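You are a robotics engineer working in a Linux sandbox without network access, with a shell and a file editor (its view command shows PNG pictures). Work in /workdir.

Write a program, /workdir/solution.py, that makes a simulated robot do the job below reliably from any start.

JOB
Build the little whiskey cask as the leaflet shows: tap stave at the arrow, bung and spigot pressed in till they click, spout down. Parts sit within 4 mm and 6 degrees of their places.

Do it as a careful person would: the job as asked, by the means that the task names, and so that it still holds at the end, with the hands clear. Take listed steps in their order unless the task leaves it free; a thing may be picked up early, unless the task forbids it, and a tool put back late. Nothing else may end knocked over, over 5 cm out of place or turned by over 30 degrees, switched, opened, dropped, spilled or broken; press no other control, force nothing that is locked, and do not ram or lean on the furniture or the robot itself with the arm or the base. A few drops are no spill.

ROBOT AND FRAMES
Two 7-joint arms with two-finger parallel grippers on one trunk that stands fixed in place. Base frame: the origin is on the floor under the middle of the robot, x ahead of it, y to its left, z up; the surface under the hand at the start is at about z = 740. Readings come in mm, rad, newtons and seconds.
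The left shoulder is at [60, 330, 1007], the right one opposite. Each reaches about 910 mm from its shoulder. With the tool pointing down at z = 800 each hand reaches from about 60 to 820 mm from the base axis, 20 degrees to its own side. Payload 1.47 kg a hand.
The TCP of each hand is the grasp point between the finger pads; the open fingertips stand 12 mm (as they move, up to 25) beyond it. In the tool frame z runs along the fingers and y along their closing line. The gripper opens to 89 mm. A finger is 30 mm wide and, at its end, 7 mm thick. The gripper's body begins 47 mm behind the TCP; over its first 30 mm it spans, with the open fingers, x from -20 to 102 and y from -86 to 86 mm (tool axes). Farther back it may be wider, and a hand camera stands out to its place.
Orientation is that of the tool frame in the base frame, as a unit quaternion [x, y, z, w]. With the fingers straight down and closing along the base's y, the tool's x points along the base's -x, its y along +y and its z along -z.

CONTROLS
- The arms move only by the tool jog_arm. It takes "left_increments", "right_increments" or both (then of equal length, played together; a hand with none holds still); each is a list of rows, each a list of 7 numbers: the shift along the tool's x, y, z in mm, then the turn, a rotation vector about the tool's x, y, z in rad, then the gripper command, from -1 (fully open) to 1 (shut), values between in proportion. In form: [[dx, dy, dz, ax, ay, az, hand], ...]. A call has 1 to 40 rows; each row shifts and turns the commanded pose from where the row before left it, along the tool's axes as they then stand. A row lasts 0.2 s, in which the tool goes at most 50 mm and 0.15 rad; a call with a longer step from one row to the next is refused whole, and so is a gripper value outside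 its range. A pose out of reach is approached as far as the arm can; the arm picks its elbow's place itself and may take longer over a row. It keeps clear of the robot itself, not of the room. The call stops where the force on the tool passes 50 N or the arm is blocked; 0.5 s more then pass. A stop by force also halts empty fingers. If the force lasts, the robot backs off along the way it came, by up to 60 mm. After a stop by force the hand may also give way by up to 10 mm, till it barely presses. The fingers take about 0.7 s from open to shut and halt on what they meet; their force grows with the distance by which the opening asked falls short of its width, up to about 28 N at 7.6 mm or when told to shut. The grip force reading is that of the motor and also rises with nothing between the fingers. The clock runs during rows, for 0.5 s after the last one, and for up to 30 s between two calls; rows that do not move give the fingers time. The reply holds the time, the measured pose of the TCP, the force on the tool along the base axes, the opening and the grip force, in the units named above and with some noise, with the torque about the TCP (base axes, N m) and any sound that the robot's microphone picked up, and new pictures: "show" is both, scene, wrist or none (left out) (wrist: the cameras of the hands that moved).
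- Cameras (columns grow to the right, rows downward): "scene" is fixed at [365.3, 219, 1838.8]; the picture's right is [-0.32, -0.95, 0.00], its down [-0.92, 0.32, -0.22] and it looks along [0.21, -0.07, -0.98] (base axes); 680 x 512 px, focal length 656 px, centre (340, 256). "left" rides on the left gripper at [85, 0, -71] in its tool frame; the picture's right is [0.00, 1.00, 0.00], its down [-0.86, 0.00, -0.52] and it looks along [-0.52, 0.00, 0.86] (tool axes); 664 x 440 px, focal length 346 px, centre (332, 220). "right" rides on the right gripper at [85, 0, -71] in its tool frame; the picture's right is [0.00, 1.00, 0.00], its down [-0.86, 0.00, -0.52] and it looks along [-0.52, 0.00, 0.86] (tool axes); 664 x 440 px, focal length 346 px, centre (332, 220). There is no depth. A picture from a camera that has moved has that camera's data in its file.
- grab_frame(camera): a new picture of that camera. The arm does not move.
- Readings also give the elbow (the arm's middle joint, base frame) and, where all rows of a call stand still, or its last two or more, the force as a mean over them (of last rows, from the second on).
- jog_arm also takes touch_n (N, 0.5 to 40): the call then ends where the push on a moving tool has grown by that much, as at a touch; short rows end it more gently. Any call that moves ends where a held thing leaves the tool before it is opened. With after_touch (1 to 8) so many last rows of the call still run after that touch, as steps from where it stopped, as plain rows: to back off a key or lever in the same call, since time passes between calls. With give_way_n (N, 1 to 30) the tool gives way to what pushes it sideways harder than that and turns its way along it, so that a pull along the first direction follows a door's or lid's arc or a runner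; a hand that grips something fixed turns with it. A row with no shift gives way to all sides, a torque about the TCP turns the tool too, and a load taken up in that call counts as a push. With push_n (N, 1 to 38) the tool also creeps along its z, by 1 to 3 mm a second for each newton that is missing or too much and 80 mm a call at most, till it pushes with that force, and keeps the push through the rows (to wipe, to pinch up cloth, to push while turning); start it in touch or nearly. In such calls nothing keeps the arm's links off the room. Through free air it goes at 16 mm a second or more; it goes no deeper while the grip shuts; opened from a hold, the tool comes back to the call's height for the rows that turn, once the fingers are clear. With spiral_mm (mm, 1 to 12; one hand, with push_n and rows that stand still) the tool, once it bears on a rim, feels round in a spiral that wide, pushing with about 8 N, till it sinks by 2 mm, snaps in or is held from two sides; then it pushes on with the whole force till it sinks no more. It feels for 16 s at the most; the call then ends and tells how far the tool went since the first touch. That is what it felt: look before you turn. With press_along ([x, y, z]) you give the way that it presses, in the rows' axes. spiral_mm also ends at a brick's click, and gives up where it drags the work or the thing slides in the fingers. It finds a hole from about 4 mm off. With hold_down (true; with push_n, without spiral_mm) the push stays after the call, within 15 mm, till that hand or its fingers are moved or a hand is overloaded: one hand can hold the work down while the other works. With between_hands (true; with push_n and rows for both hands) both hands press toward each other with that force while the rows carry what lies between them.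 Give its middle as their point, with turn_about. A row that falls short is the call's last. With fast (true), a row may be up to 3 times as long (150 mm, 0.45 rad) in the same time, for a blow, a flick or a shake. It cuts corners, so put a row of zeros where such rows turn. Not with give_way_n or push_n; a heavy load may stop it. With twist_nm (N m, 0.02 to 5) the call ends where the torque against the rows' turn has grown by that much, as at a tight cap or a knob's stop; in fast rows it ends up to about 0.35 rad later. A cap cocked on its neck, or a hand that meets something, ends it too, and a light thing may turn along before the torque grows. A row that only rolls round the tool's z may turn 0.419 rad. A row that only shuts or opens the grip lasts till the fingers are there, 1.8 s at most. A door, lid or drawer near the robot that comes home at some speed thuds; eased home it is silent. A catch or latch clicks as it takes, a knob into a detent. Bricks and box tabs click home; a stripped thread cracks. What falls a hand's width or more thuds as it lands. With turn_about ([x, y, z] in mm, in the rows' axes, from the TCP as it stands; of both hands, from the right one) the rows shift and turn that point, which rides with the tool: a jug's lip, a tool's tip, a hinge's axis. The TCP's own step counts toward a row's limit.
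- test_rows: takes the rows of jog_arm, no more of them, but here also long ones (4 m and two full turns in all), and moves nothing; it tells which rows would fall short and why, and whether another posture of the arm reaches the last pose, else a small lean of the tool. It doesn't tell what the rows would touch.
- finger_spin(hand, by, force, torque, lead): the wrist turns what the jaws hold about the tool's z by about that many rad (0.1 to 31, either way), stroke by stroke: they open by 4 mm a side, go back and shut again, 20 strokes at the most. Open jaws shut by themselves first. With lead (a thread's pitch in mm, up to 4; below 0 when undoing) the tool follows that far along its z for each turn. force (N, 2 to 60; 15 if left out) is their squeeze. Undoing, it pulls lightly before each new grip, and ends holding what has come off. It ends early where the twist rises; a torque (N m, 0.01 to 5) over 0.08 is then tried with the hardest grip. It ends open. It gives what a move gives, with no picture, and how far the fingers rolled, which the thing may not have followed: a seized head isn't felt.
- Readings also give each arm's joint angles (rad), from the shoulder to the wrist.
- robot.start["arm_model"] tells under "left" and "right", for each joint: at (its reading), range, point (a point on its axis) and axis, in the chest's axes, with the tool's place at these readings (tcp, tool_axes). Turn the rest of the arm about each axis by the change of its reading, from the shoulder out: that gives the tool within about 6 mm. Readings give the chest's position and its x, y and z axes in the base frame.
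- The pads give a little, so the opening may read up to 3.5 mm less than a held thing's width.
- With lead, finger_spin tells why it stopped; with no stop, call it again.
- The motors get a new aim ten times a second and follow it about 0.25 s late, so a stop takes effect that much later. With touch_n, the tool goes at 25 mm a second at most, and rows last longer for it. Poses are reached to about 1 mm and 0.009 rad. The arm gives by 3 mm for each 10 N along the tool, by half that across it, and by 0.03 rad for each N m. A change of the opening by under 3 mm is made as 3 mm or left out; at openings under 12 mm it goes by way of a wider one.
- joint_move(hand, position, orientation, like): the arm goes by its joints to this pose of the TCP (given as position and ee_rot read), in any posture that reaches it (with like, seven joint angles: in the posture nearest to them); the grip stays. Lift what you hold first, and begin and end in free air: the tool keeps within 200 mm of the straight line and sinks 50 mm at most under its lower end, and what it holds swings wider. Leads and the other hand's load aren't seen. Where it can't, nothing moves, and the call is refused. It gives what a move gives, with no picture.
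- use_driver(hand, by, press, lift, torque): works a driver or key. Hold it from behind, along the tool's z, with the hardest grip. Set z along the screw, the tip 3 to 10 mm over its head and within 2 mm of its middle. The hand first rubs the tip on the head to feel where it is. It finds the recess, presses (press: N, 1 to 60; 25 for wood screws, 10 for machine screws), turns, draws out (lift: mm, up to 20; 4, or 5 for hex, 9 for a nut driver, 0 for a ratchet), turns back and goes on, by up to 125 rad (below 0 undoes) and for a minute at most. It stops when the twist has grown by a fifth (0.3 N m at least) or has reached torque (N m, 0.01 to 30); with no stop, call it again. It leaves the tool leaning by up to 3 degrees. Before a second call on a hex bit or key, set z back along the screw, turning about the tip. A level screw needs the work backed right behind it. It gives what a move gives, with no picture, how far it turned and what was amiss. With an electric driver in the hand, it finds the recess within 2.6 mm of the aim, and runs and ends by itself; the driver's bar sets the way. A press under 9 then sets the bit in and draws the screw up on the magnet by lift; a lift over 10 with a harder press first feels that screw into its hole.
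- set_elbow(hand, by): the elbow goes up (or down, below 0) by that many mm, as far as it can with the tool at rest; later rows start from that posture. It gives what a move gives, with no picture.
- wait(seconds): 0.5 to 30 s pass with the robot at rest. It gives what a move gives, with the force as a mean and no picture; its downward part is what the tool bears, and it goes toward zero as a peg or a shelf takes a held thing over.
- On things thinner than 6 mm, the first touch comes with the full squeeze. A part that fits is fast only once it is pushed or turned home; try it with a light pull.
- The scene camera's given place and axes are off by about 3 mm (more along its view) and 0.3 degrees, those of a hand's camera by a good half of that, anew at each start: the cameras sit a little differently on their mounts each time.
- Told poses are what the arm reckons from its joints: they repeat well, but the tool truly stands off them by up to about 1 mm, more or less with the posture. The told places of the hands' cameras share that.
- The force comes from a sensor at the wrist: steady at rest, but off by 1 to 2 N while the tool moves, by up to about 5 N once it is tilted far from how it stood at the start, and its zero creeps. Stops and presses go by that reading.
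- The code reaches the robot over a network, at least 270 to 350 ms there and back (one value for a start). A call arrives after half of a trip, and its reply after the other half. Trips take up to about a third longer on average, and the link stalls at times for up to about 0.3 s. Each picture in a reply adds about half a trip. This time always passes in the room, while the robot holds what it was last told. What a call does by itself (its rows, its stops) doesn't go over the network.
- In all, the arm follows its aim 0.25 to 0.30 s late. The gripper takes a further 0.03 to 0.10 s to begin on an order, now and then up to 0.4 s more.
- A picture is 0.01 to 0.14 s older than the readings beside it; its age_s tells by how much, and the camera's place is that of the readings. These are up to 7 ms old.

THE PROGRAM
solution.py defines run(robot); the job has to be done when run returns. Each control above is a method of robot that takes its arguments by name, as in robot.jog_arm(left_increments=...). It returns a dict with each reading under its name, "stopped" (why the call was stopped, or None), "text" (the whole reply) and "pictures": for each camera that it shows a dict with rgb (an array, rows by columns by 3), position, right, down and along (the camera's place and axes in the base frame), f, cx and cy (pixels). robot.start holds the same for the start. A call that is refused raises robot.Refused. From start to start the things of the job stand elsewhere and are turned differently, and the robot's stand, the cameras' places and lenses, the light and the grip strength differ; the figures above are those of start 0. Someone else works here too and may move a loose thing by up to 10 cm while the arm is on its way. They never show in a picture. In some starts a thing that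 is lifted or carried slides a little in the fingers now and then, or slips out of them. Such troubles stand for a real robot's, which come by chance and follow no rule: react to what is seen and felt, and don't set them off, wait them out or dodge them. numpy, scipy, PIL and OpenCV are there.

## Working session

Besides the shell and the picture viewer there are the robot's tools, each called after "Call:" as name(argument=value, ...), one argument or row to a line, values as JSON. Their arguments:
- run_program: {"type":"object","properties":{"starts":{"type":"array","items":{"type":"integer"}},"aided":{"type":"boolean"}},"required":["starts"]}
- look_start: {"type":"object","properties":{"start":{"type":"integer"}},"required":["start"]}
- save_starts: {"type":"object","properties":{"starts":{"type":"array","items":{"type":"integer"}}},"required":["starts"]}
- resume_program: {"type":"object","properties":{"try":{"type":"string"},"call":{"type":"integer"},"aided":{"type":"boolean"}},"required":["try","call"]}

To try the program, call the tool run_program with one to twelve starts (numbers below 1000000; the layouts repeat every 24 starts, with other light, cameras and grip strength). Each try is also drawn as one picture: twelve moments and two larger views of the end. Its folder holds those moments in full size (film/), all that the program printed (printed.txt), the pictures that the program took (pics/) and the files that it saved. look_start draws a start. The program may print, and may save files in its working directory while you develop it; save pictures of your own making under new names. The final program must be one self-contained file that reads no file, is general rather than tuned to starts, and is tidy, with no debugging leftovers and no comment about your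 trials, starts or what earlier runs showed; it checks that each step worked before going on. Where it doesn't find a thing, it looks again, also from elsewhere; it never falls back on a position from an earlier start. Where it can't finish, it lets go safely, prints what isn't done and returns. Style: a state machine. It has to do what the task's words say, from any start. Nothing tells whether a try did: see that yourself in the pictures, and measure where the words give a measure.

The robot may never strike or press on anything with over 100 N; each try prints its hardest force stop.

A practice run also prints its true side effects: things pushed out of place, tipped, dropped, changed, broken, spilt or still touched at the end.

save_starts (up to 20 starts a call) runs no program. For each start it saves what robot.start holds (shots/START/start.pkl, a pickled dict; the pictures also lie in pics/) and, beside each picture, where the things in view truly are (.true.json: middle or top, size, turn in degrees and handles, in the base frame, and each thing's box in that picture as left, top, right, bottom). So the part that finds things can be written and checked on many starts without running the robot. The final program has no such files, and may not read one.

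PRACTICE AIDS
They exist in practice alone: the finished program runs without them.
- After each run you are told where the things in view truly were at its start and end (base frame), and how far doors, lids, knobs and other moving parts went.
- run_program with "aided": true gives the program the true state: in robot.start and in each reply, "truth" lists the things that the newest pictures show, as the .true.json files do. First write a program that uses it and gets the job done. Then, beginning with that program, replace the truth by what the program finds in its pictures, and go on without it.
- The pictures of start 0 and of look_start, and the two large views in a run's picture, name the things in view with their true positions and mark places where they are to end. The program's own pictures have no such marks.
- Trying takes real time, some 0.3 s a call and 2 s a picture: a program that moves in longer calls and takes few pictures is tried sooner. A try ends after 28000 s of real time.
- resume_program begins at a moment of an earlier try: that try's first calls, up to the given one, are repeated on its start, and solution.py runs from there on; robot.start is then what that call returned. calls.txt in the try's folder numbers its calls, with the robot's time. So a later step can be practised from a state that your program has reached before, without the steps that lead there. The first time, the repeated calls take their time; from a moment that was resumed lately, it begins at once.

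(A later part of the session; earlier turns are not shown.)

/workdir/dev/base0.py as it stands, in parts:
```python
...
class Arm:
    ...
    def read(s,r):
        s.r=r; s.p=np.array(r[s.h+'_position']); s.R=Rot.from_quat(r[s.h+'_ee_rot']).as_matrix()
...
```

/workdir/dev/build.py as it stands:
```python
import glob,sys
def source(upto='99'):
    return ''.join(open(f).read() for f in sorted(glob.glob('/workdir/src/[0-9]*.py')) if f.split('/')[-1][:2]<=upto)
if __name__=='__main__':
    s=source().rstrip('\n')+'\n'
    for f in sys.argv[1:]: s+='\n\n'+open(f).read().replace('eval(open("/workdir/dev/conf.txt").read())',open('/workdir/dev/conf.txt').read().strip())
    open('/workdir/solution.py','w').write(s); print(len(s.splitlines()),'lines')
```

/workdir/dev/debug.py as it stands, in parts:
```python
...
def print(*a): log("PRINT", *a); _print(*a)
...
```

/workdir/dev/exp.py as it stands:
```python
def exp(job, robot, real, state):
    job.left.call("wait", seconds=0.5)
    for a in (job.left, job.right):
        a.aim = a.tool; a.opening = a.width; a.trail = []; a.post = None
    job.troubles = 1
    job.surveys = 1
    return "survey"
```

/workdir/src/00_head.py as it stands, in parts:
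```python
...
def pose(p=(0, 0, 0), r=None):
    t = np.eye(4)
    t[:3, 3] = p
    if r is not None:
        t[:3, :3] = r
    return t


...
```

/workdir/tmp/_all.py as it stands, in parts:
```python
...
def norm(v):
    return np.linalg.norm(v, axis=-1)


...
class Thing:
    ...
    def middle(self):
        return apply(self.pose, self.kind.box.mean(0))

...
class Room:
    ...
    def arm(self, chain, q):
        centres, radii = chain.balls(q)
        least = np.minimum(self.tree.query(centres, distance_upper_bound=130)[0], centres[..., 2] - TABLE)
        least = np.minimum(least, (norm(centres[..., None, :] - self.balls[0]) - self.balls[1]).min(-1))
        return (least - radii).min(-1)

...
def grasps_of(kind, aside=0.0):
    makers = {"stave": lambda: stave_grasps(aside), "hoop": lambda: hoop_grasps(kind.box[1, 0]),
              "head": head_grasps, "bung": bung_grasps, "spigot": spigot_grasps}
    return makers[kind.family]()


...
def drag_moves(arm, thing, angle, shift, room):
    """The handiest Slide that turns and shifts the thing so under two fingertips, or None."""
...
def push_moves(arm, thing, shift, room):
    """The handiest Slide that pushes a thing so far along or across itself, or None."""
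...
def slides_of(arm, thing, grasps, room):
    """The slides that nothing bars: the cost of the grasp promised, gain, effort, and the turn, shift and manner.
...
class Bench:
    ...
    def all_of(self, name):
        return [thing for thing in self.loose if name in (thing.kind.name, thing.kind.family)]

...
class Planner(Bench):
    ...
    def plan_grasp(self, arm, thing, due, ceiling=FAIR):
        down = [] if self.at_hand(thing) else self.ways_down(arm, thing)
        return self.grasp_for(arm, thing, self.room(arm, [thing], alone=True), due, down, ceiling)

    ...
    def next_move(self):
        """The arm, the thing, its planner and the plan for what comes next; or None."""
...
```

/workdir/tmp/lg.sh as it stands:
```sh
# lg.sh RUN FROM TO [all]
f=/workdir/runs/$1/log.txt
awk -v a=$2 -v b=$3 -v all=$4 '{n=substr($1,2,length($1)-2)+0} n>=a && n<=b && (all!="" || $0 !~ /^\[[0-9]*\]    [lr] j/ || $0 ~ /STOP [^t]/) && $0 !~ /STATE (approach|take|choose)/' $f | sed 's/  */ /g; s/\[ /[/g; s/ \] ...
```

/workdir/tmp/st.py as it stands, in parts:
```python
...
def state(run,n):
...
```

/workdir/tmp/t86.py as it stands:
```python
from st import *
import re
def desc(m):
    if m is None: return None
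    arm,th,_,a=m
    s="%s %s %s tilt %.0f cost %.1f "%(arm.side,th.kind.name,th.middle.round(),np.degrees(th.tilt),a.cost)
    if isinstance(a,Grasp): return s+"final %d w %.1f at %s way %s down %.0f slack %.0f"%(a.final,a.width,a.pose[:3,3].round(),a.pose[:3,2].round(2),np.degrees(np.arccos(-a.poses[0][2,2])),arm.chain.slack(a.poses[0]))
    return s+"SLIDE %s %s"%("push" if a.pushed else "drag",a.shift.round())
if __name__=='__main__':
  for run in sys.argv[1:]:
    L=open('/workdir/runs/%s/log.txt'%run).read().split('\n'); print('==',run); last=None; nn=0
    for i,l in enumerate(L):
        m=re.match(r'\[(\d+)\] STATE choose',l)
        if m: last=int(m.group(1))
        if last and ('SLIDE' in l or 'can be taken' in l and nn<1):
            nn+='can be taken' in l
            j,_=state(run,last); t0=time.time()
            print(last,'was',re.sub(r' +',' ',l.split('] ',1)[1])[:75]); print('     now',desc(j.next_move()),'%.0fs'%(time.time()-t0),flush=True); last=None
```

```bash
cd /workdir && python3 dev/build.py && diff solution.py tmp/solution_037.py; cp solution.py tmp/solution_040.py; python3 -c "import ast;ast.parse(open('solution.py').read())" && grep -c "pickle\|open(" solution.py; ls -la runs/039_start*/film.png; nproc
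```

```text
3041 lines
1654c1654
<     possible = (tools[:, 2, 2] < -0.25) & (arm.chain.slack(tools @ pose(-25 * Z)) > 0)
---
>     possible = (tools[:, 2, 2] < -0.25) & (arm.chain.slack(tools @ pose(-3 * Z)) > 0)
0
-rw-r--r-- 1 agent agent 1549863 Jan  1  1970 runs/039_start546/film.png
-rw-r--r-- 1 agent agent 1514080 Jan  1  1970 runs/039_start570/film.png
-rw-r--r-- 1 agent agent 1371450 Jan  1  1970 runs/039_start594/film.png
-rw-r--r-- 1 agent agent 1503674 Jan  1  1970 runs/039_start618/film.png
2
```

Call:
run_program(
  starts=[527,528,529,530,531,532],
)

```text
start 527: the program ran to its end; ended at 1411 s after 815 calls; force stops 0; side effects: none; picture: runs/040_start527/film.png
truly, at the start (base frame, mm): cask stand middle [574.0, 105.0, 761.0], turned 86.0 degrees; tap stave middle [566.0, 407.0, 808.0], turned -90.0 degrees; oak stave middle [473.0, 352.0, 802.0], turned 52.0 degrees; oak stave middle [525.0, 257.0, 748.0], turned -2.0 degrees; oak stave middle [679.0, 408.0, 767.0], turned 84.0 degrees; oak stave middle [648.0, 335.0, 808.0], turned -90.0 degrees; oak stave middle [648.0, 263.0, 808.0], turned -90.0 degrees; oak stave middle [769.0, 400.0, 750.0], turned 4.0 degrees; oak stave middle [807.0, 358.0, 753.0], turned 98.0 degrees; iron hoop middle [583.0, -68.0, 746.0], turned -82.0 degrees; copper hoop middle [740.0, -50.0, 746.0], turned -90.0 degrees; brass hoop middle [388.0, -135.0, 746.0], turned 163.0 degrees; cask head middle [771.0, -237.0, 754.0], turned 32.0 degrees; bung middle [716.0, 43.0, 752.0], turned 146.0 degrees; brass spigot middle [748.0, 180.0, 773.0], turned -106.0 degrees; finial middle [570.0, -355.0, 759.0], turned -90.0 degrees
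truly, at the end (base frame, mm): cask stand middle [574.0, 106.0, 761.0], turned 86.0 degrees; oak stave middle [600.0, 141.0, 826.0], turned 130.0 degrees; oak stave middle [509.0, 112.0, 826.0], turned -95.0 degrees; oak stave middle [565.0, 158.0, 826.0], turned 175.0 degrees; oak stave middle [528.0, 147.0, 826.0], turned -140.0 degrees; iron hoop middle [560.0, 107.0, 840.0], turned -174.0 degrees; copper hoop middle [560.0, 107.0, 860.0], turned -121.0 degrees; brass hoop middle [560.0, 107.0, 881.0], turned -66.0 degrees; cask head middle [559.0, 106.0, 896.0], turned 110.0 degrees; bung middle [559.0, 106.0, 910.0], turned 128.0 degrees; brass spigot middle [629.0, 101.0, 806.0], turned 86.0 degrees; finial middle [570.0, -425.0, 759.0], turned -90.0 degrees; finial middle [570.0, -355.0, 759.0], turned -90.0 degrees; spreader disc middle [570.0, -495.0, 753.0], turned -90.0 degrees; plain pillar middle [645.0, -495.0, 798.0], turned -90.0 degrees; rosemary basket middle [645.0, -425.0, 766.0], turned -90.0 degrees
The cask is built.

start 528: the program ran to its end; ended at 1449 s after 798 calls; force stops 0; side effects: none; picture: runs/040_start528/film.png
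truly, at the start (base frame, mm): cask stand middle [510.0, 125.0, 761.0], turned -91.0 degrees; tap stave middle [543.0, 460.0, 808.0], turned -101.0 degrees; oak stave middle [531.0, 389.0, 808.0], turned -100.0 degrees; oak stave middle [509.0, 321.0, 808.0], turned -100.0 degrees; oak stave middle [688.0, 483.0, 749.0], turned -100.0 degrees; oak stave middle [593.0, 482.0, 754.0], turned 163.0 degrees; oak stave middle [541.0, 308.0, 799.0], turned -119.0 degrees; oak stave middle [900.0, 414.0, 748.0], turned -165.0 degrees; oak stave middle [809.0, 397.0, 748.0], turned 172.0 degrees; iron hoop middle [528.0, -62.0, 746.0], turned 90.0 degrees; copper hoop middle [708.0, -58.0, 746.0], turned -86.0 degrees; brass hoop middle [516.0, -211.0, 746.0], turned 112.0 degrees; cask head middle [774.0, -217.0, 754.0], turned 81.0 degrees; bung middle [763.0, 63.0, 752.0], turned 91.0 degrees; brass spigot middle [677.0, 107.0, 773.0], turned -86.0 degrees; stave holder middle [612.0, 374.0, 750.0], turned -100.0 degrees
truly, at the end (base frame, mm): cask stand middle [510.0, 125.0, 761.0], turned -91.0 degrees; tap stave middle [469.0, 127.0, 826.0], turned -91.0 degrees; oak stave middle [486.0, 89.0, 826.0], turned -46.0 degrees; oak stave middle [524.0, 177.0, 826.0], turned 179.0 degrees; oak stave middle [522.0, 74.0, 826.0], turned -1.0 degrees; oak stave middle [559.0, 162.0, 826.0], turned 135.0 degrees; oak stave middle [487.0, 163.0, 826.0], turned -136.0 degrees; iron hoop middle [523.0, 126.0, 841.0], turned 86.0 degrees; copper hoop middle [523.0, 126.0, 860.0], turned -122.0 degrees; brass hoop middle [523.0, 126.0, 881.0], turned 122.0 degrees; cask head middle [523.0, 126.0, 895.0], turned 61.0 degrees; bung middle [523.0, 126.0, 911.0], turned 168.0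 degrees; brass spigot middle [454.0, 127.0, 806.0], turned -91.0 degrees; finial middle [570.0, -425.0, 759.0], turned -90.0 degrees; finial middle [570.0, -355.0, 759.0], turned -90.0 degrees; spreader disc middle [570.0, -495.0, 753.0], turned -90.0 degrees
The cask is built.

start 529: the program ran to its end; ended at 1806 s after 986 calls; force stops 0; side effects: none; picture: runs/040_start529/film.png
truly, at the start (base frame, mm): cask stand middle [593.0, 60.0, 761.0], turned -90.0 degrees; tap stave middle [566.0, 357.0, 808.0], turned -90.0 degrees; oak stave middle [400.0, 251.0, 748.0], turned 122.0 degrees; oak stave middle [534.0, 193.0, 749.0], turned 0.0 degrees; oak stave middle [590.0, 432.0, 748.0], turned -151.0 degrees; oak stave middle [670.0, 298.0, 768.0], turned 82.0 degrees; oak stave middle [618.0, 220.0, 808.0], turned 33.0 degrees; oak stave middle [710.0, 451.0, 748.0], turned 106.0 degrees; oak stave middle [691.0, 382.0, 755.0], turned -172.0 degrees; iron hoop middle [414.0, -52.0, 746.0], turned -78.0 degrees; copper hoop middle [724.0, -100.0, 746.0], turned -84.0 degrees; brass hoop middle [423.0, -285.0, 746.0], turned -151.0 degrees; cask head middle [826.0, -271.0, 754.0], turned 114.0 degrees; bung middle [761.0, 12.0, 762.0], turned -84.0 degrees; brass spigot middle [757.0, 65.0, 773.0], turned -84.0 degrees; finial middle [570.0, -405.0, 759.0], turned -90.0 degrees
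truly, at the end (base frame, mm): cask stand middle [593.0, 60.0, 761.0], turned -90.0 degrees; tap stave middle [552.0, 61.0, 826.0], turned -90.0 degrees; oak stave middle [642.0, 97.0, 826.0], turned 135.0 degrees; oak stave middle [570.0, 98.0, 826.0], turned -135.0 degrees; oak stave middle [606.0, 112.0, 826.0], turned 179.0 degrees; iron hoop middle [606.0, 61.0, 840.0], turned -42.0 degrees; copper hoop middle [606.0, 61.0, 860.0], turned -113.0 degrees; brass hoop middle [605.0, 61.0, 881.0], turned -91.0 degrees; cask head middle [606.0, 61.0, 896.0], turned 69.0 degrees; bung middle [606.0, 61.0, 911.0], turned -116.0 degrees; brass spigot middle [537.0, 61.0, 806.0], turned -90.0 degrees; finial middle [570.0, -405.0, 759.0], turned -90.0 degrees; finial middle [570.0, -475.0, 759.0], turned -90.0 degrees; spreader disc middle [570.0, -545.0, 753.0], turned -90.0 degrees; plain pillar middle [645.0, -545.0, 798.0], turned -90.0 degrees; rosemary basket middle [645.0, -475.0, 766.0], turned -90.0 degrees
take: the oak stave slipped out of the left hand
take: the oak stave isn't between the fingers as it should be
The cask is built.

start 530: the program ran to its end; ended at 1367 s after 786 calls; force stops 0; side effects: none; picture: runs/040_start530/film.png
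truly, at the start (base frame, mm): cask stand middle [572.0, 73.0, 761.0], turned 97.0 degrees; tap stave middle [566.0, 357.0, 808.0], turned -90.0 degrees; oak stave middle [607.0, 320.0, 808.0], turned -117.0 degrees; oak stave middle [663.0, 241.0, 769.0], turned -90.0 degrees; oak stave middle [647.0, 455.0, 748.0], turned 69.0 degrees; oak stave middle [760.0, 280.0, 765.0], turned 73.0 degrees; oak stave middle [713.0, 201.0, 754.0], turned -46.0 degrees; oak stave middle [873.0, 311.0, 802.0], turned 46.0 degrees; oak stave middle [814.0, 321.0, 749.0], turned -31.0 degrees; iron hoop middle [551.0, -110.0, 746.0], turned -90.0 degrees; copper hoop middle [729.0, -107.0, 746.0], turned -99.0 degrees; brass hoop middle [487.0, -268.0, 746.0], turned 56.0 degrees; cask head middle [722.0, -269.0, 754.0], turned 122.0 degrees; bung middle [804.0, 13.0, 752.0], turned -164.0 degrees; brass spigot middle [726.0, 82.0, 773.0], turned -91.0 degrees; stave holder middle [650.0, 285.0, 750.0], turned -90.0 degrees
truly, at the end (base frame, mm): cask stand middle [571.0, 73.0, 761.0], turned 97.0 degrees; oak stave middle [592.0, 112.0, 826.0], turned 141.0 degrees; oak stave middle [507.0, 68.0, 826.0], turned -86.0 degrees; oak stave middle [520.0, 105.0, 826.0], turned -130.0 degrees; oak stave middle [565.0, 20.0, 826.0], turned 6.0 degrees; oak stave middle [526.0, 32.0, 826.0], turned -39.0 degrees; oak stave middle [554.0, 123.0, 826.0], turned -175.0 degrees; iron hoop middle [559.0, 72.0, 840.0], turned -162.0 degrees; copper hoop middle [559.0, 72.0, 860.0], turned -119.0 degrees; brass hoop middle [558.0, 72.0, 881.0], turned -167.0 degrees; cask head middle [557.0, 71.0, 896.0], turned -169.0 degrees; bung middle [557.0, 71.0, 911.0], turned 49.0 degrees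; brass spigot middle [627.0, 80.0, 806.0], turned 96.0 degrees; finial middle [570.0, -405.0, 759.0], turned -90.0 degrees; finial middle [570.0, -475.0, 759.0], turned -90.0 degrees; spreader disc middle [570.0, -545.0, 753.0], turned -90.0 degrees
The cask is built.

start 531: the program ran to its end; ended at 1909 s after 1090 calls; force stops 0; side effects: none; picture: runs/040_start531/film.png
truly, at the start (base frame, mm): cask stand middle [611.0, 64.0, 761.0], turned -90.0 degrees; tap stave middle [566.0, 357.0, 808.0], turned -90.0 degrees; oak stave middle [568.0, 285.0, 808.0], turned -90.0 degrees; oak stave middle [376.0, 179.0, 748.0], turned -1.0 degrees; oak stave middle [623.0, 440.0, 748.0], turned 122.0 degrees; oak stave middle [786.0, 401.0, 750.0], turned 84.0 degrees; oak stave middle [631.0, 152.0, 773.0], turned 14.0 degrees; oak stave middle [823.0, 342.0, 802.0], turned 28.0 degrees; oak stave middle [767.0, 320.0, 750.0], turned -3.0 degrees; iron hoop middle [554.0, -119.0, 746.0], turned -88.0 degrees; copper hoop middle [740.0, -100.0, 746.0], turned -90.0 degrees; brass hoop middle [482.0, -282.0, 746.0], turned -54.0 degrees; cask head middle [739.0, -251.0, 754.0], turned 116.0 degrees; bung middle [768.0, -3.0, 752.0], turned -54.0 degrees; brass spigot middle [766.0, 113.0, 773.0], turned -102.0 degrees; finial middle [570.0, -405.0, 759.0], turned -90.0 degrees
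truly, at the end (base frame, mm): cask stand middle [612.0, 64.0, 761.0], turned -90.0 degrees; tap stave middle [571.0, 65.0, 826.0], turned -90.0 degrees; oak stave middle [626.0, 116.0, 826.0], turned 178.0 degrees; oak stave middle [661.0, 100.0, 826.0], turned 134.0 degrees; oak stave middle [588.0, 27.0, 826.0], turned -46.0 degrees; oak stave middle [589.0, 102.0, 826.0], turned -135.0 degrees; iron hoop middle [624.0, 64.0, 840.0], turned -7.0 degrees; copper hoop middle [624.0, 64.0, 860.0], turned -131.0 degrees; brass hoop middle [624.0, 64.0, 881.0], turned -5.0 degrees; cask head middle [625.0, 63.0, 896.0], turned 111.0 degrees; bung middle [625.0, 63.0, 912.0], turned 161.0 degrees; brass spigot middle [555.0, 65.0, 806.0], turned -90.0 degrees; finial middle [570.0, -405.0, 759.0], turned -90.0 degrees; finial middle [570.0, -475.0, 759.0], turned -90.0 degrees; spreader disc middle [570.0, -545.0, 753.0], turned -90.0 degrees; plain pillar middle [645.0, -545.0, 798.0], turned -90.0 degrees
set_stave: the oak stave slipped out of the left hand
set_down: something lies where the oak stave was to be set down
set_down: something lies where the oak stave was to be set down
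take: the oak stave slipped out of the left hand
The cask is built.

start 532: the program ran to its end; ended at 1709 s after 910 calls; force stops 0; side effects: none; picture: runs/040_start532/film.png
truly, at the start (base frame, mm): cask stand middle [587.0, 58.0, 761.0], turned -94.0 degrees; tap stave middle [423.0, 366.0, 808.0], turned -70.0 degrees; oak stave middle [400.0, 262.0, 749.0], turned -174.0 degrees; oak stave middle [404.0, 188.0, 755.0], turned 105.0 degrees; oak stave middle [510.0, 515.0, 748.0], turned -165.0 degrees; oak stave middle [493.0, 309.0, 754.0], turned -162.0 degrees; oak stave middle [615.0, 251.0, 754.0], turned 1.0 degrees; oak stave middle [566.0, 526.0, 748.0], turned 13.0 degrees; oak stave middle [780.0, 243.0, 802.0], turned 63.0 degrees; iron hoop middle [573.0, -130.0, 746.0], turned 1.0 degrees; copper hoop middle [729.0, -110.0, 746.0], turned -81.0 degrees; brass hoop middle [399.0, -237.0, 746.0], turned -123.0 degrees; cask head middle [694.0, -270.0, 754.0], turned -9.0 degrees; bung middle [705.0, 27.0, 752.0], turned 179.0 degrees; brass spigot middle [754.0, 144.0, 773.0], turned -79.0 degrees; stave holder middle [526.0, 327.0, 750.0], turned -70.0 degrees
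truly, at the end (base frame, mm): cask stand middle [588.0, 59.0, 761.0], turned -94.0 degrees; tap stave middle [547.0, 62.0, 826.0], turned -95.0 degrees; oak stave middle [606.0, 109.0, 826.0], turned 174.0 degrees; oak stave middle [569.0, 99.0, 826.0], turned -141.0 degrees; oak stave middle [640.0, 90.0, 826.0], turned 129.0 degrees; iron hoop middle [600.0, 58.0, 840.0], turned 35.0 degrees; copper hoop middle [600.0, 58.0, 860.0], turned -96.0 degrees; brass hoop middle [600.0, 58.0, 881.0], turned -88.0 degrees; cask head middle [600.0, 58.0, 896.0], turned -56.0 degrees; bung middle [600.0, 58.0, 910.0], turned 175.0 degrees; brass spigot middle [532.0, 64.0, 806.0], turned -95.0 degrees; finial middle [570.0, -405.0, 759.0], turned -90.0 degrees; finial middle [570.0, -475.0, 759.0], turned -90.0 degrees; stave holder middle [527.0, 327.0, 750.0], turned -70.0 degrees; spreader disc middle [570.0, -545.0, 753.0], turned -90.0 degrees; plain pillar middle [645.0, -545.0, 798.0], turned -90.0 degrees
take: the oak stave isn't between the fingers as it should be
The cask is built.
```

```bash
cd /workdir; cat tmp/t83.py; ls runs/040_start527 runs/040_start527/film; python3 - <<'EOF'
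from PIL import Image
print(Image.open('/workdir/runs/040_start527/film.png').size)
EOF
```

```text
"""end montage of plain runs: the cask in the last right and left views"""
import sys,glob,os,json,cv2,numpy as np
from PIL import Image
cols=[]
for spec in sys.argv[1:]:
    run,x,y=spec.split(':'); p=np.array([float(x),float(y),825.]); col=[]
    for side in ('right','left'):
        f=max(glob.glob('/workdir/runs/%s/pics/*_%s.json'%(run,side)),key=lambda f:int(os.path.basename(f).split('_')[0]))
        c=json.load(open(f)); im=np.array(Image.open(f[:-4]+'png').convert('RGB'))[...,::-1].copy()
        R=np.array([c['right'],c['down'],c['along']]); pr=lambda q:(lambda d:np.array([c['cx'],c['cy']])+c['f']*d[:2]/d[2])(R@(q-np.array(c['position'])))
        u=pr(p); up=pr(p+(0,0,50))-u; k=90/np.linalg.norm(up)
        M=cv2.getRotationMatrix2D(tuple(u.tolist()),float(np.degrees(np.arctan2(up[1],up[0]))+90),k); M[:,2]+=np.array([200,215])-u
        o=cv2.warpAffine(im,M,(400,430),flags=cv2.INTER_CUBIC); o=(255*(o/255.)**.75).astype(np.uint8)
        cv2.putText(o,run[-3:]+side[0],(4,22),0,.7,(0,255,0),2); col.append(o)
    cols.append(np.vstack(col))
cv2.imwrite(sys.argv[0].replace('t83.py','m.png'),np.hstack(cols))
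runs/040_start527:
calls.txt
film
film.png
pics
printed.txt
solution.py

runs/040_start527/film:
00_0s.png
01_67s.png
02_114s.png
03_148s.png
04_208s.png
05_329s.png
06_468s.png
07_670s.png
08_916s.png
09_1072s.png
10_1251s.png
11_1411s.png
(1280, 1000)
```

View /workdir/runs/040_start531/film.png

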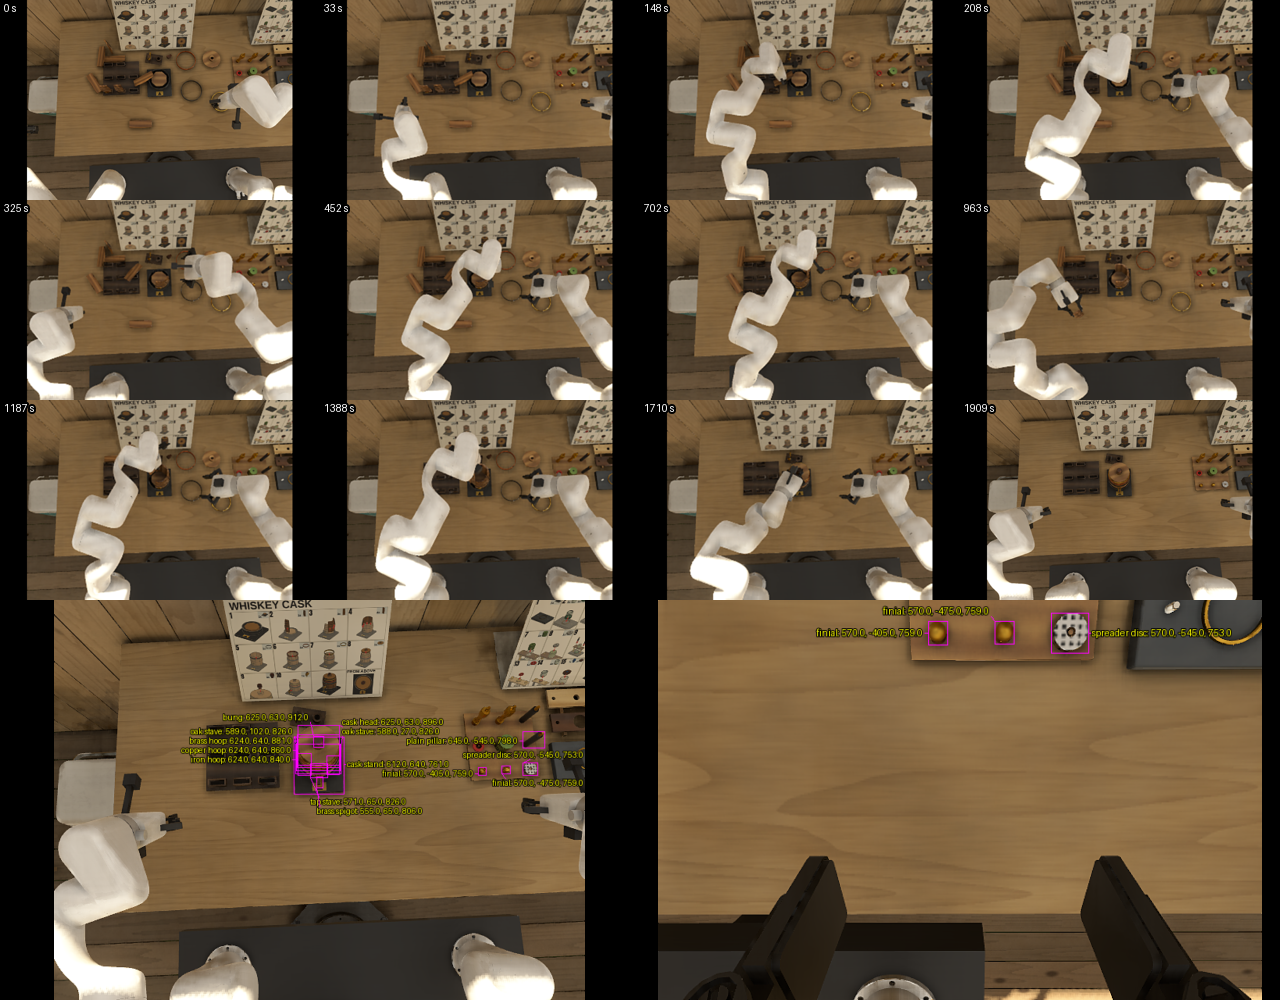

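```bash
cd /workdir && python3 tmp/t83.py 040_start527:560:107 040_start528:523:126 040_start529:606:61 && cp tmp/m.png tmp/end040a.png && python3 tmp/t83.py 040_start530:559:72 040_start531:624:64 040_start532:600:58 && cp tmp/m.png tmp/end040b.png; python3 - <<'EOF'
import numpy as np
for s,c,sp,t,st in [(527,(560,107),(629,101),86,86),(528,(523,126),(454,127),-91,-91),(529,(606,61),(537,61),-90,-90),(530,(559,72),(627,80),96,97),(531,(624,64),(555,65),-90,-90),(532,(600,58),(532,64),-95,-94),(546,(558,121),(490,131),-98,-99),(570,(558,119),(490,129),-99,-99),(594,(557,120),(490,131),-99,-99)]:
    print(s,'spigot from axis %.1f'%np.hypot(*np.subtract(sp,c)),'turn vs stand',t-st)
EOF
grep -ic "click\|snap" runs/040_start5*/calls.txt; sed -n '1,3p' runs/040_start531/calls.txt | cut -c1-200
```

```text
527 spigot from axis 69.3 turn vs stand 0
528 spigot from axis 69.0 turn vs stand 0
529 spigot from axis 69.0 turn vs stand 0
530 spigot from axis 68.5 turn vs stand -1
531 spigot from axis 69.0 turn vs stand 0
532 spigot from axis 68.3 turn vs stand -1
546 spigot from axis 68.7 turn vs stand 1
570 spigot from axis 68.7 turn vs stand 0
594 spigot from axis 67.9 turn vs stand 0
runs/040_start527/calls.txt:0
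runs/040_start528/calls.txt:0
runs/040_start529/calls.txt:0
runs/040_start530/calls.txt:0
runs/040_start531/calls.txt:0
runs/040_start532/calls.txt:0
1 2.1 s joint_move
2 2.4 s grab_frame
3 4.8 s jog_arm
```

View /workdir/tmp/end040a.png

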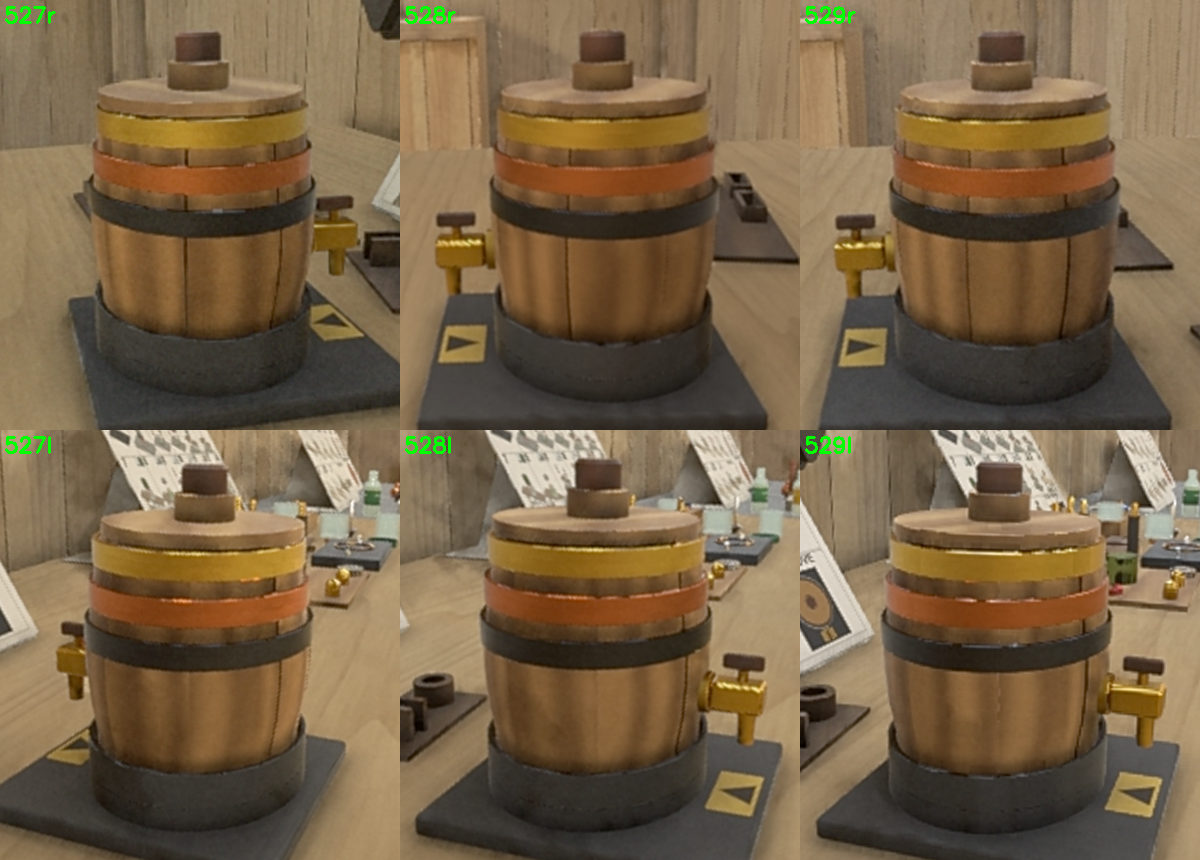

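View /workdir/tmp/end040b.png

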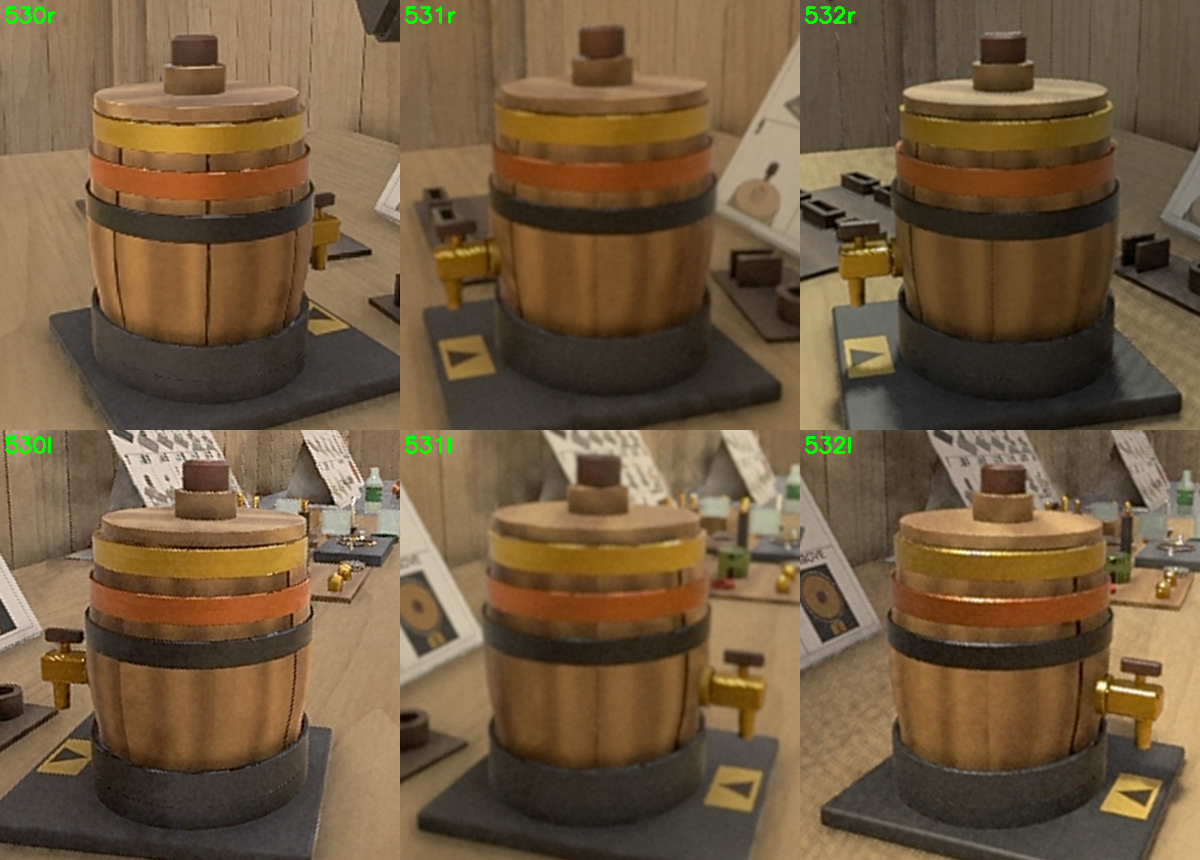

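```bash
cd /workdir && W=150 bash tmp/lg.sh 039_start618 470 790 | grep -v "\] r \|^\[[0-9]*\] \(stand\|rack\|holder\|leaflet\|head\|iron\|copper\|brass\|bung\|spigot\|tap\)" | head -110
```

```text
[477] missing [] strays 0
[477] oak stave 0.73 [855. 431. 759.] tilt 95
[477] oak stave 0.65 [926. 451. 749.] tilt 91
[477] oak stave 0.76 [406. 277. 803.] tilt 0
[477] oak stave 0.73 [518. 90. 826.] tilt 0
[477] oak stave 0.67 [551. 70. 826.] tilt 0
[477] oak stave 0.66 [589. 79. 827.] tilt 0
[477] oak stave 0.71 [610. 113. 827.] tilt 0
[481] refit oak stave True 0.68 [406.7 277.5 802.6] tilt 0.2 [0.2 0.4 0. -0.2 -0. 0.3] 
[481] TAKE left oak stave [407. 277. 803.] tilt 0 cost 8.1 final 1 width 11.5 open 27.5 at [-2. -2.7 60.4] way [0. 0. -1.] down 0
[485] feel left 0.1
[488] STATE set_stave built 5 real 812
[493] load 0.67 [-0.9 -0.1 1.1 0.4 -0. -0.3] 
[497] feel left 0.6
[499] load 0.66 [0.3 -0.2 0.9 0.3 0.3 -0.1] 
[499] sighted True [-0.6 0.3 -0. 0. -0. -0.]
[503] feel left -0.1
[504] feel left -0.3
[508] refit oak stave True 0.70 [599.1 152.2 825.1] tilt 1.1 [-0.9 0.3 0.1 0.9 0.7 -0.2] 
[508] CONFIRM 5 ok stand 
[515] refit oak stave True 0.66 [855.2 431.4 758.8] tilt 94.6 [0.3 0.1 -0.5 0.2 -0.6 0.1] 
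[515] STATE slide built 6 real 850
[515] TAKE left oak stave [855. 431. 759.] tilt 95 cost 0.8 SLIDE drag [6. -69.7 0. 0. 0. 0.]
[519] feel left 7.2
[526] refit oak stave False 0.66 [861.2 361.6 758.8] tilt 94.6 [0. 0. 0. 0. 0. 0.] 
[526] PRINT slide: the oak stave didn't slide as it should
[526] STATE recover built 6 real 865
[526] STATE survey built 6 real 865
[550] recheck oak stave True [927. 447. 749.] [1.2 -4.3 -0.3 0.1 -0.3 1.]
[550] missing [] strays 0
[550] oak stave 0.65 [927. 447. 749.] tilt 91
[550] oak stave 0.72 [869. 385. 749.] tilt 87
[550] oak stave 0.73 [518. 90. 826.] tilt 0
[550] oak stave 0.67 [551. 70. 826.] tilt 0
[550] oak stave 0.66 [589. 79. 827.] tilt 0
[550] oak stave 0.71 [610. 113. 827.] tilt 0
[550] oak stave 0.70 [600. 151. 827.] tilt 0
[554] refit oak stave True 0.68 [868.8 385. 749.] tilt 87.1 [-0. 0. -0.1 -0.6 -0.6 -0.1] 
[554] STATE slide built 6 real 904
[554] TAKE left oak stave [869. 385. 749.] tilt 87 cost 0.9 SLIDE drag [-13. 32.5 0. 0. 0. 0.]
[560] feel left 6.8
[567] refit oak stave True 0.71 [858.4 411.7 749.4] tilt 86.2 [2.6 -5.8 0.5 1.2 2.2 3.9] 
[571] refit oak stave True 0.67 [857.9 411.5 749.9] tilt 86.3 [-0.5 -0.2 0.4 0.1 2.5 0.1] 
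[571] recheck oak stave False [928. 446. 749.] [0. 0. 0. 0. 0. 0.]
[571] PRINT approach: the oak stave isn't where it was
[571] STATE recover built 6 real 924
[571] STATE survey built 6 real 924
[595] recheck copper hoop True [790. -50. 747.] [0.2 -0.9 0.3 -0.4 0.4 -0.]
[595] recheck oak stave False [928. 446. 749.] [0. 0. 0. 0. 0. 0.]
[595] recheck oak stave True [858. 411. 750.] [0.2 -0.2 -0.3 -0.3 -1.4 0.3]
[595] missing [] strays 0
[595] oak stave 0.67 [858. 411. 750.] tilt 86
[595] oak stave 0.59 [927. 454. 749.] tilt 91
[595] oak stave 0.73 [518. 90. 826.] tilt 0
[595] oak stave 0.67 [551. 70. 826.] tilt 0
[595] oak stave 0.66 [589. 79. 827.] tilt 0
[595] oak stave 0.71 [610. 113. 827.] tilt 0
[595] oak stave 0.70 [600. 151. 827.] tilt 0
[614] refit oak stave True 0.67 [857.9 411.5 750.] tilt 86.2 [-0.2 0.2 0.4 0.5 2.1 -0.2] 
[614] STATE slide built 6 real 986
[614] TAKE left oak stave [858. 412. 750.] tilt 86 cost 0.9 SLIDE drag [-2.8 -34.9 0. 0. 0. 0.]
[618] feel left 5.8
[625] refit oak stave False 0.67 [855.1 376.7 750.] tilt 86.2 [0. 0. 0. 0. 0. 0.] 
[625] PRINT slide: the oak stave didn't slide as it should
[625] STATE recover built 6 real 997
[625] STATE survey built 6 real 997
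[649] missing [] strays 0
[649] oak stave 0.59 [927. 454. 749.] tilt 91
[649] oak stave 0.76 [859. 398. 749.] tilt 90
[649] oak stave 0.73 [518. 90. 826.] tilt 0
[649] oak stave 0.67 [551. 70. 826.] tilt 0
[649] oak stave 0.66 [589. 79. 827.] tilt 0
[649] oak stave 0.71 [610. 113. 827.] tilt 0
[649] oak stave 0.70 [600. 151. 827.] tilt 0
[667] refit oak stave True 0.65 [859.1 397.9 748.6] tilt 89.9 [0.1 0.1 0. -0.2 0.3 -0.1] 
[667] STATE slide built 6 real 1059
[667] TAKE left oak stave [859. 398. 749.] tilt 90 cost 1.0 SLIDE drag [-2.4 -34.9 0. 0. 0. 0.]
[673] feel left 7.0
[680] refit oak stave False 0.65 [856.7 363. 748.6] tilt 89.9 [0. 0. 0. 0. 0. 0.] 
[680] PRINT slide: the oak stave didn't slide as it should
[680] STATE recover built 6 real 1077
[680] STATE survey built 6 real 1077
[704] missing [] strays 0
[704] oak stave 0.59 [927. 454. 749.] tilt 90
[704] oak stave 0.76 [860. 383. 749.] tilt 90
[704] oak stave 0.73 [518. 90. 826.] tilt 0
[704] oak stave 0.67 [551. 70. 826.] tilt 0
[704] oak stave 0.66 [589. 79. 827.] tilt 0
[704] oak stave 0.71 [610. 113. 827.] tilt 0
[704] oak stave 0.70 [600. 151. 827.] tilt 0
[724] refit oak stave True 0.68 [859.6 383. 748.5] tilt 89.7 [-0.2 0.1 -0. 0.4 0.2 -0.1] 
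[724] STATE slide built 6 real 1146
[724] TAKE left oak stave [860. 383. 749.] tilt 90 cost 2.2 SLIDE push [1.5 35. 0. 0. 0. 0.]
[728] feel left 2.1
[728] PRINT slide: the fingertips met something behind the oak stave
[728] STATE recover built 6 real 1150
[729] STATE survey built 6 real 1151
[754] missing [] strays 0
[754] oak stave 0.59 [927. 455. 749.] tilt 90
[754] oak stave 0.68 [859. 383. 749.] tilt 90
[754] oak stave 0.73 [518. 90. 826.] tilt 0
[754] oak stave 0.67 [551. 70. 826.] tilt 0
[754] oak stave 0.66 [589. 79. 827.] tilt 0
[754] oak stave 0.71 [610. 113. 827.] tilt 0
[754] oak stave 0.70 [600. 151. 827.] tilt 0
[772] refit oak stave True 0.78 [860.1 383.3 748.6] tilt 90.4 [0.7 0.3 0. -0.2 -0.6 0.] 
[772] STATE slide built 6 real 1215
[772] TAKE left oak stave [860. 383. 749.] tilt 90 cost 1.3 SLIDE drag [1.4 35. 0. 0. 0. 0.]
[776] feel left 6.6
[783] refit oak stave True 0.67 [862.3 414.1 748.7] tilt 91.5 [0.8 -4.2 0.1 -1.1 0.6 -0.3] 
```

```bash
cd /workdir && ls runs/039_start618 | grep "^state" | tail -32 | tr '\n' ' '; for r in 546 570 594; do echo; echo "== $r"; grep "TAKE" runs/039_start$r/log.txt | sed 's/  */ /g' | awk '{gsub(/\[ /,"[")} 1' | grep "stave \[\(8\|9\)" | cut -c1-150; done
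```

```text
state0368.pkl state0385.pkl state0399.pkl state0413.pkl state0427.pkl state0440.pkl state0451.pkl state0452.pkl state0477.pkl state0488.pkl state0508.pkl state0526.pkl state0550.pkl state0567.pkl state0571.pkl state0610.pkl state0625.pkl state0663.pkl state0680.pkl state0720.pkl state0728.pkl state0729.pkl state0768.pkl state0783.pkl state0789.pkl state0828.pkl state0867.pkl state0905.pkl state0945.pkl state0983.pkl state1022.pkl state1023.pkl 
== 546
[564] TAKE left oak stave [840. 530. 749.] tilt 90 cost 12.6 final 0 width 42.4 open 58.4 at [-7.5 -23.5 -5.7] way [0.22 0.91 0.34] down 22
[648] TAKE left oak stave [854. 430. 759.] tilt 95 cost 0.8 SLIDE drag [-3. 34.9 0. 0. 0. 0. ]
[693] TAKE left oak stave [853. 459. 759.] tilt 95 cost 0.8 SLIDE drag [-3.8 34.8 0. 0. 0. 0. ]
[754] TAKE left oak stave [851. 489. 758.] tilt 95 cost 10.7 final 0 width 41.1 open 57.1 at [0. -21.8 -71.3] way [0. 0.5 0.87] down 55
[842] TAKE left oak stave [913. 477. 749.] tilt 90 cost 2.4 SLIDE drag [-68.2 15.8 0. 0. 0. 0. ]
[858] TAKE left oak stave [849. 489. 749.] tilt 90 cost 8.8 final 0 width 45.3 open 61.3 at [0. 19.8 -10.9] way [0. -0.77 0.64] down 40

== 570
[390] TAKE left oak stave [840. 530. 749.] tilt 90 cost 13.0 final 0 width 39.1 open 48.1 at [-6.9 -26.6 -54.7] way [0.22 0.91 0.34] down 21
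[473] TAKE left oak stave [854. 430. 759.] tilt 94 cost 0.8 SLIDE drag [-3.1 34.9 0. 0. 0. 0. ]
[519] TAKE left oak stave [854. 460. 760.] tilt 94 cost 0.8 SLIDE drag [-42.3 55.8 0. 0. 0. 0. ]
[533] TAKE left oak stave [815. 517. 749.] tilt 97 cost 9.1 final 0 width 43.6 open 59.6 at [0. -17.8 -34.6] way [0. 0.77 0.64] down 33
[652] TAKE left oak stave [916. 465. 749.] tilt 90 cost 9.4 final 0 width 41.3 open 57.3 at [0. 19.6 -58.8] way [0. -0.77 0.64] down 40

== 594
[360] TAKE left oak stave [838. 530. 749.] tilt 91 cost 12.7 final 0 width 39.1 open 48.1 at [-6.6 -25.5 -54.3] way [0.22 0.91 0.34] down 21
[443] TAKE left oak stave [852. 431. 759.] tilt 95 cost 0.8 SLIDE drag [-3. 34.9 0. 0. 0. 0. ]
[489] TAKE left oak stave [852. 461. 759.] tilt 94 cost 0.8 SLIDE drag [-4.2 34.7 0. 0. 0. 0. ]
[548] TAKE left oak stave [849. 492. 758.] tilt 96 cost 0.9 SLIDE drag [-65.1 25.8 0. 0. 0. 0. ]
[622] TAKE left oak stave [908. 478. 749.] tilt 90 cost 2.5 SLIDE drag [-67.1 20. 0. 0. 0. 0. ]
[642] TAKE left oak stave [844. 497. 750.] tilt 91 cost 9.1 final 0 width 45.3 open 61.3 at [0. 16.2 -13.6] way [0. -0.5 0.87] down 59
```

```bash
cd /workdir/tmp && cat > t90.py <<'EOF'
from st import *
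from t86 import desc
import cv2
ims=[]
for n in (508,550,789):
    j,_=state('039_start618',n)
    im=np.full((640,520,3),255,np.uint8); P=lambda p:np.round(np.c_[(620-p[:,1])*1.3,(1060-p[:,0])*1.3]).astype(int)
    for k,t in enumerate(j.things):
        s=t.skin if t.kind.loose else t.dots
        for (u,v),z in zip(P(s),s[:,2]):
            if 0<=u<520 and 0<=v<640: cv2.circle(im,(int(u),int(v)),1,(0,120,220) if t.kind.loose else (int(np.clip(220-(z-740)*8,0,220)),)*3,-1)
    cv2.putText(im,str(n),(5,20),0,.7,(0,0,255),2); ims.append(im)
    print(n,[(t.middle.round(),t.pose[:3,2].round(2),t.pose[2,1].round(2)) for t in j.all_of('stave') ], len(j.balks), len(j.left.failures))
cv2.imwrite('m.png',np.hstack(ims))
EOF
python3 t90.py
```

```text
508 [(array([855., 431., 759.]), array([ 0.42,  0.9 , -0.09]), np.float64(-0.98)), (array([926., 451., 749.]), array([ 0.99, -0.11, -0.01]), np.float64(1.0))] 0 0
550 [(array([927., 447., 749.]), array([ 1.  , -0.1 , -0.01]), np.float64(1.0)), (array([869., 385., 749.]), array([0.14, 0.99, 0.06]), np.float64(-0.99))] 0 0
789 [] 0 0
```

View /workdir/tmp/m.png

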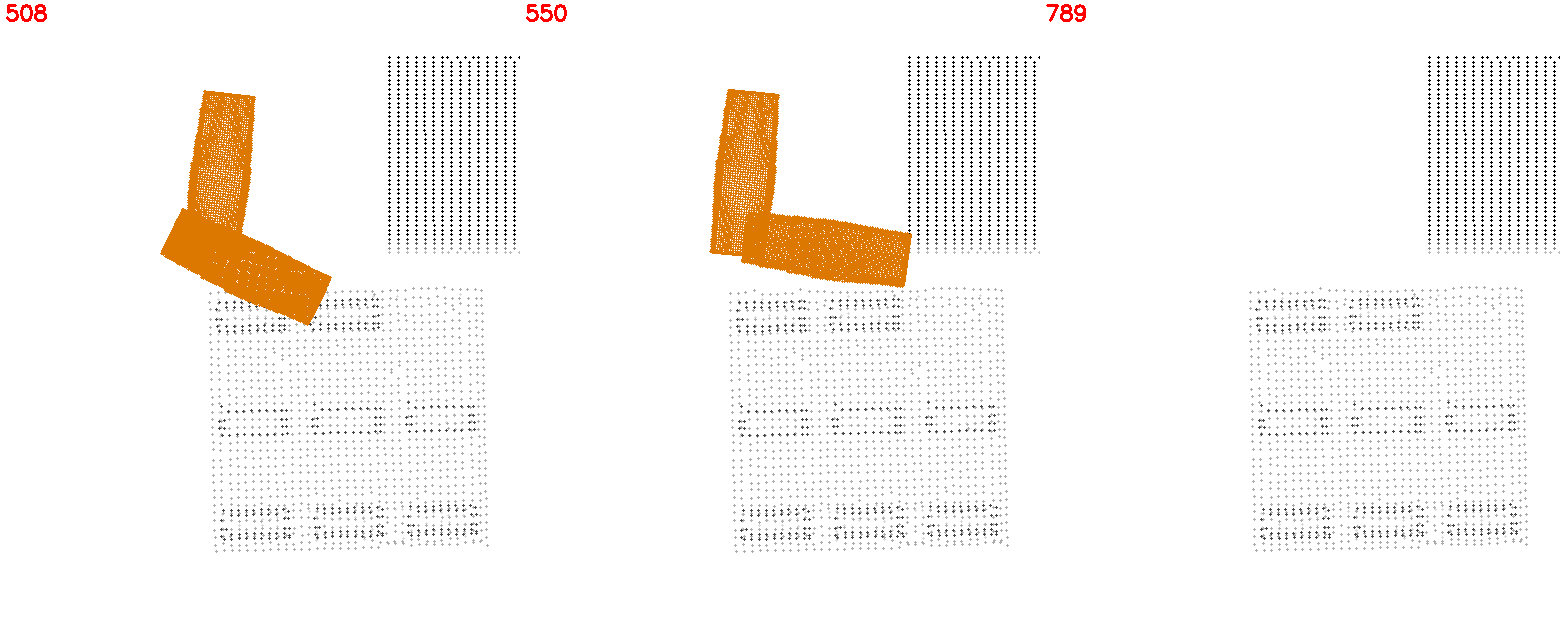

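```bash
cd /workdir/tmp && cat > t91.py <<'EOF'
from st import *
from t86 import desc
import _all
for run,n in [a.split(':') for a in sys.argv[1:]]:
    j,_=state(run,int(n)); arm=j.left; print('==',run,n,desc(j.next_move()))
    for th in j.all_of('stave'):
        if th.middle[0]<830: continue
        room=j.room(arm,[th],alone=True)
        o=list(slides_of(arm,th,grasps_of(th.kind),room))
        print(' stave',th.middle.round(),'reach %.0f'%norm((th.middle-arm.chain.shoulder)[:2]),len(o))
        k=0
        for p,g,e,(a,s,pu) in sorted(o,key=lambda o:min(o[0]+o[2],50-o[1]/10+o[2])):
            sl=push_moves(arm,th,s,room) if pu else drag_moves(arm,th,a,s,room)
            if sl is None: continue
            kept,th.pose=th.pose,sl.goal; gr=j.plan_grasp(arm,th,True) if p<np.inf else None; th.pose=kept
            print('    promise %.1f gain %.0f effort %.1f'%(p,g,e),round(np.degrees(a)),s.round(),'push' if pu else 'drag','grasp',gr and round(gr.cost,1)); k+=1
            if k>8: break
EOF
timeout 550 python3 t91.py 039_start618:508 039_start618:567 039_start618:783
```

```text
== 039_start618 508 left oak stave [855. 431. 759.] tilt 95 cost 1.0 SLIDE drag [  6. -70.   0.]
 stave [855. 431. 759.] reach 801 7
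    promise inf gain 68 effort 3.0 0 [  6. -70.   0.] drag grasp None
    promise inf gain 36 effort 2.5 0 [-3. 35.  0.] drag grasp None
    promise inf gain 10 effort 2.2 0 [-1. 14.  0.] drag grasp None
    promise inf gain -10 effort 2.2 0 [  1. -14.   0.] drag grasp None
    promise inf gain -30 effort 2.5 0 [  3. -35.   0.] drag grasp None
    promise inf gain -70 effort 2.2 0 [ -6. -13.   0.] drag grasp None
 stave [926. 451. 749.] reach 874 6
== 039_start618 567 left oak stave [858. 412. 749.] tilt 86 cost 1.0 SLIDE drag [ -3. -35.   0.]
 stave [928. 446. 749.] reach 876 12
 stave [858. 412. 749.] reach 803 6
    promise inf gain -10 effort 0.2 0 [ -1. -14.   0.] push grasp None
    promise inf gain -10 effort 2.2 0 [ -1. -14.   0.] drag grasp None
    promise inf gain -30 effort 2.5 0 [ -3. -35.   0.] drag grasp None
    promise inf gain -70 effort 3.0 0 [ -6. -70.   0.] drag grasp None
== 039_start618 783 left oak stave [862. 414. 749.] tilt 92 cost 1.0 SLIDE drag [ -2. -35.   0.]
 stave [927. 455. 749.] reach 876 16
 stave [862. 414. 749.] reach 807 7
    promise inf gain 29 effort 2.5 0 [ -2. -35.   0.] drag grasp None
    promise inf gain -10 effort 2.2 0 [ -1. -14.   0.] drag grasp None
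    promise inf gain -50 effort 2.2 0 [-6. 12.  0.] drag grasp None
    promise inf gain -50 effort 2.2 0 [-12.   8.   0.] drag grasp None
    promise inf gain -70 effort 2.2 0 [ -8. -12.   0.] drag grasp None
```

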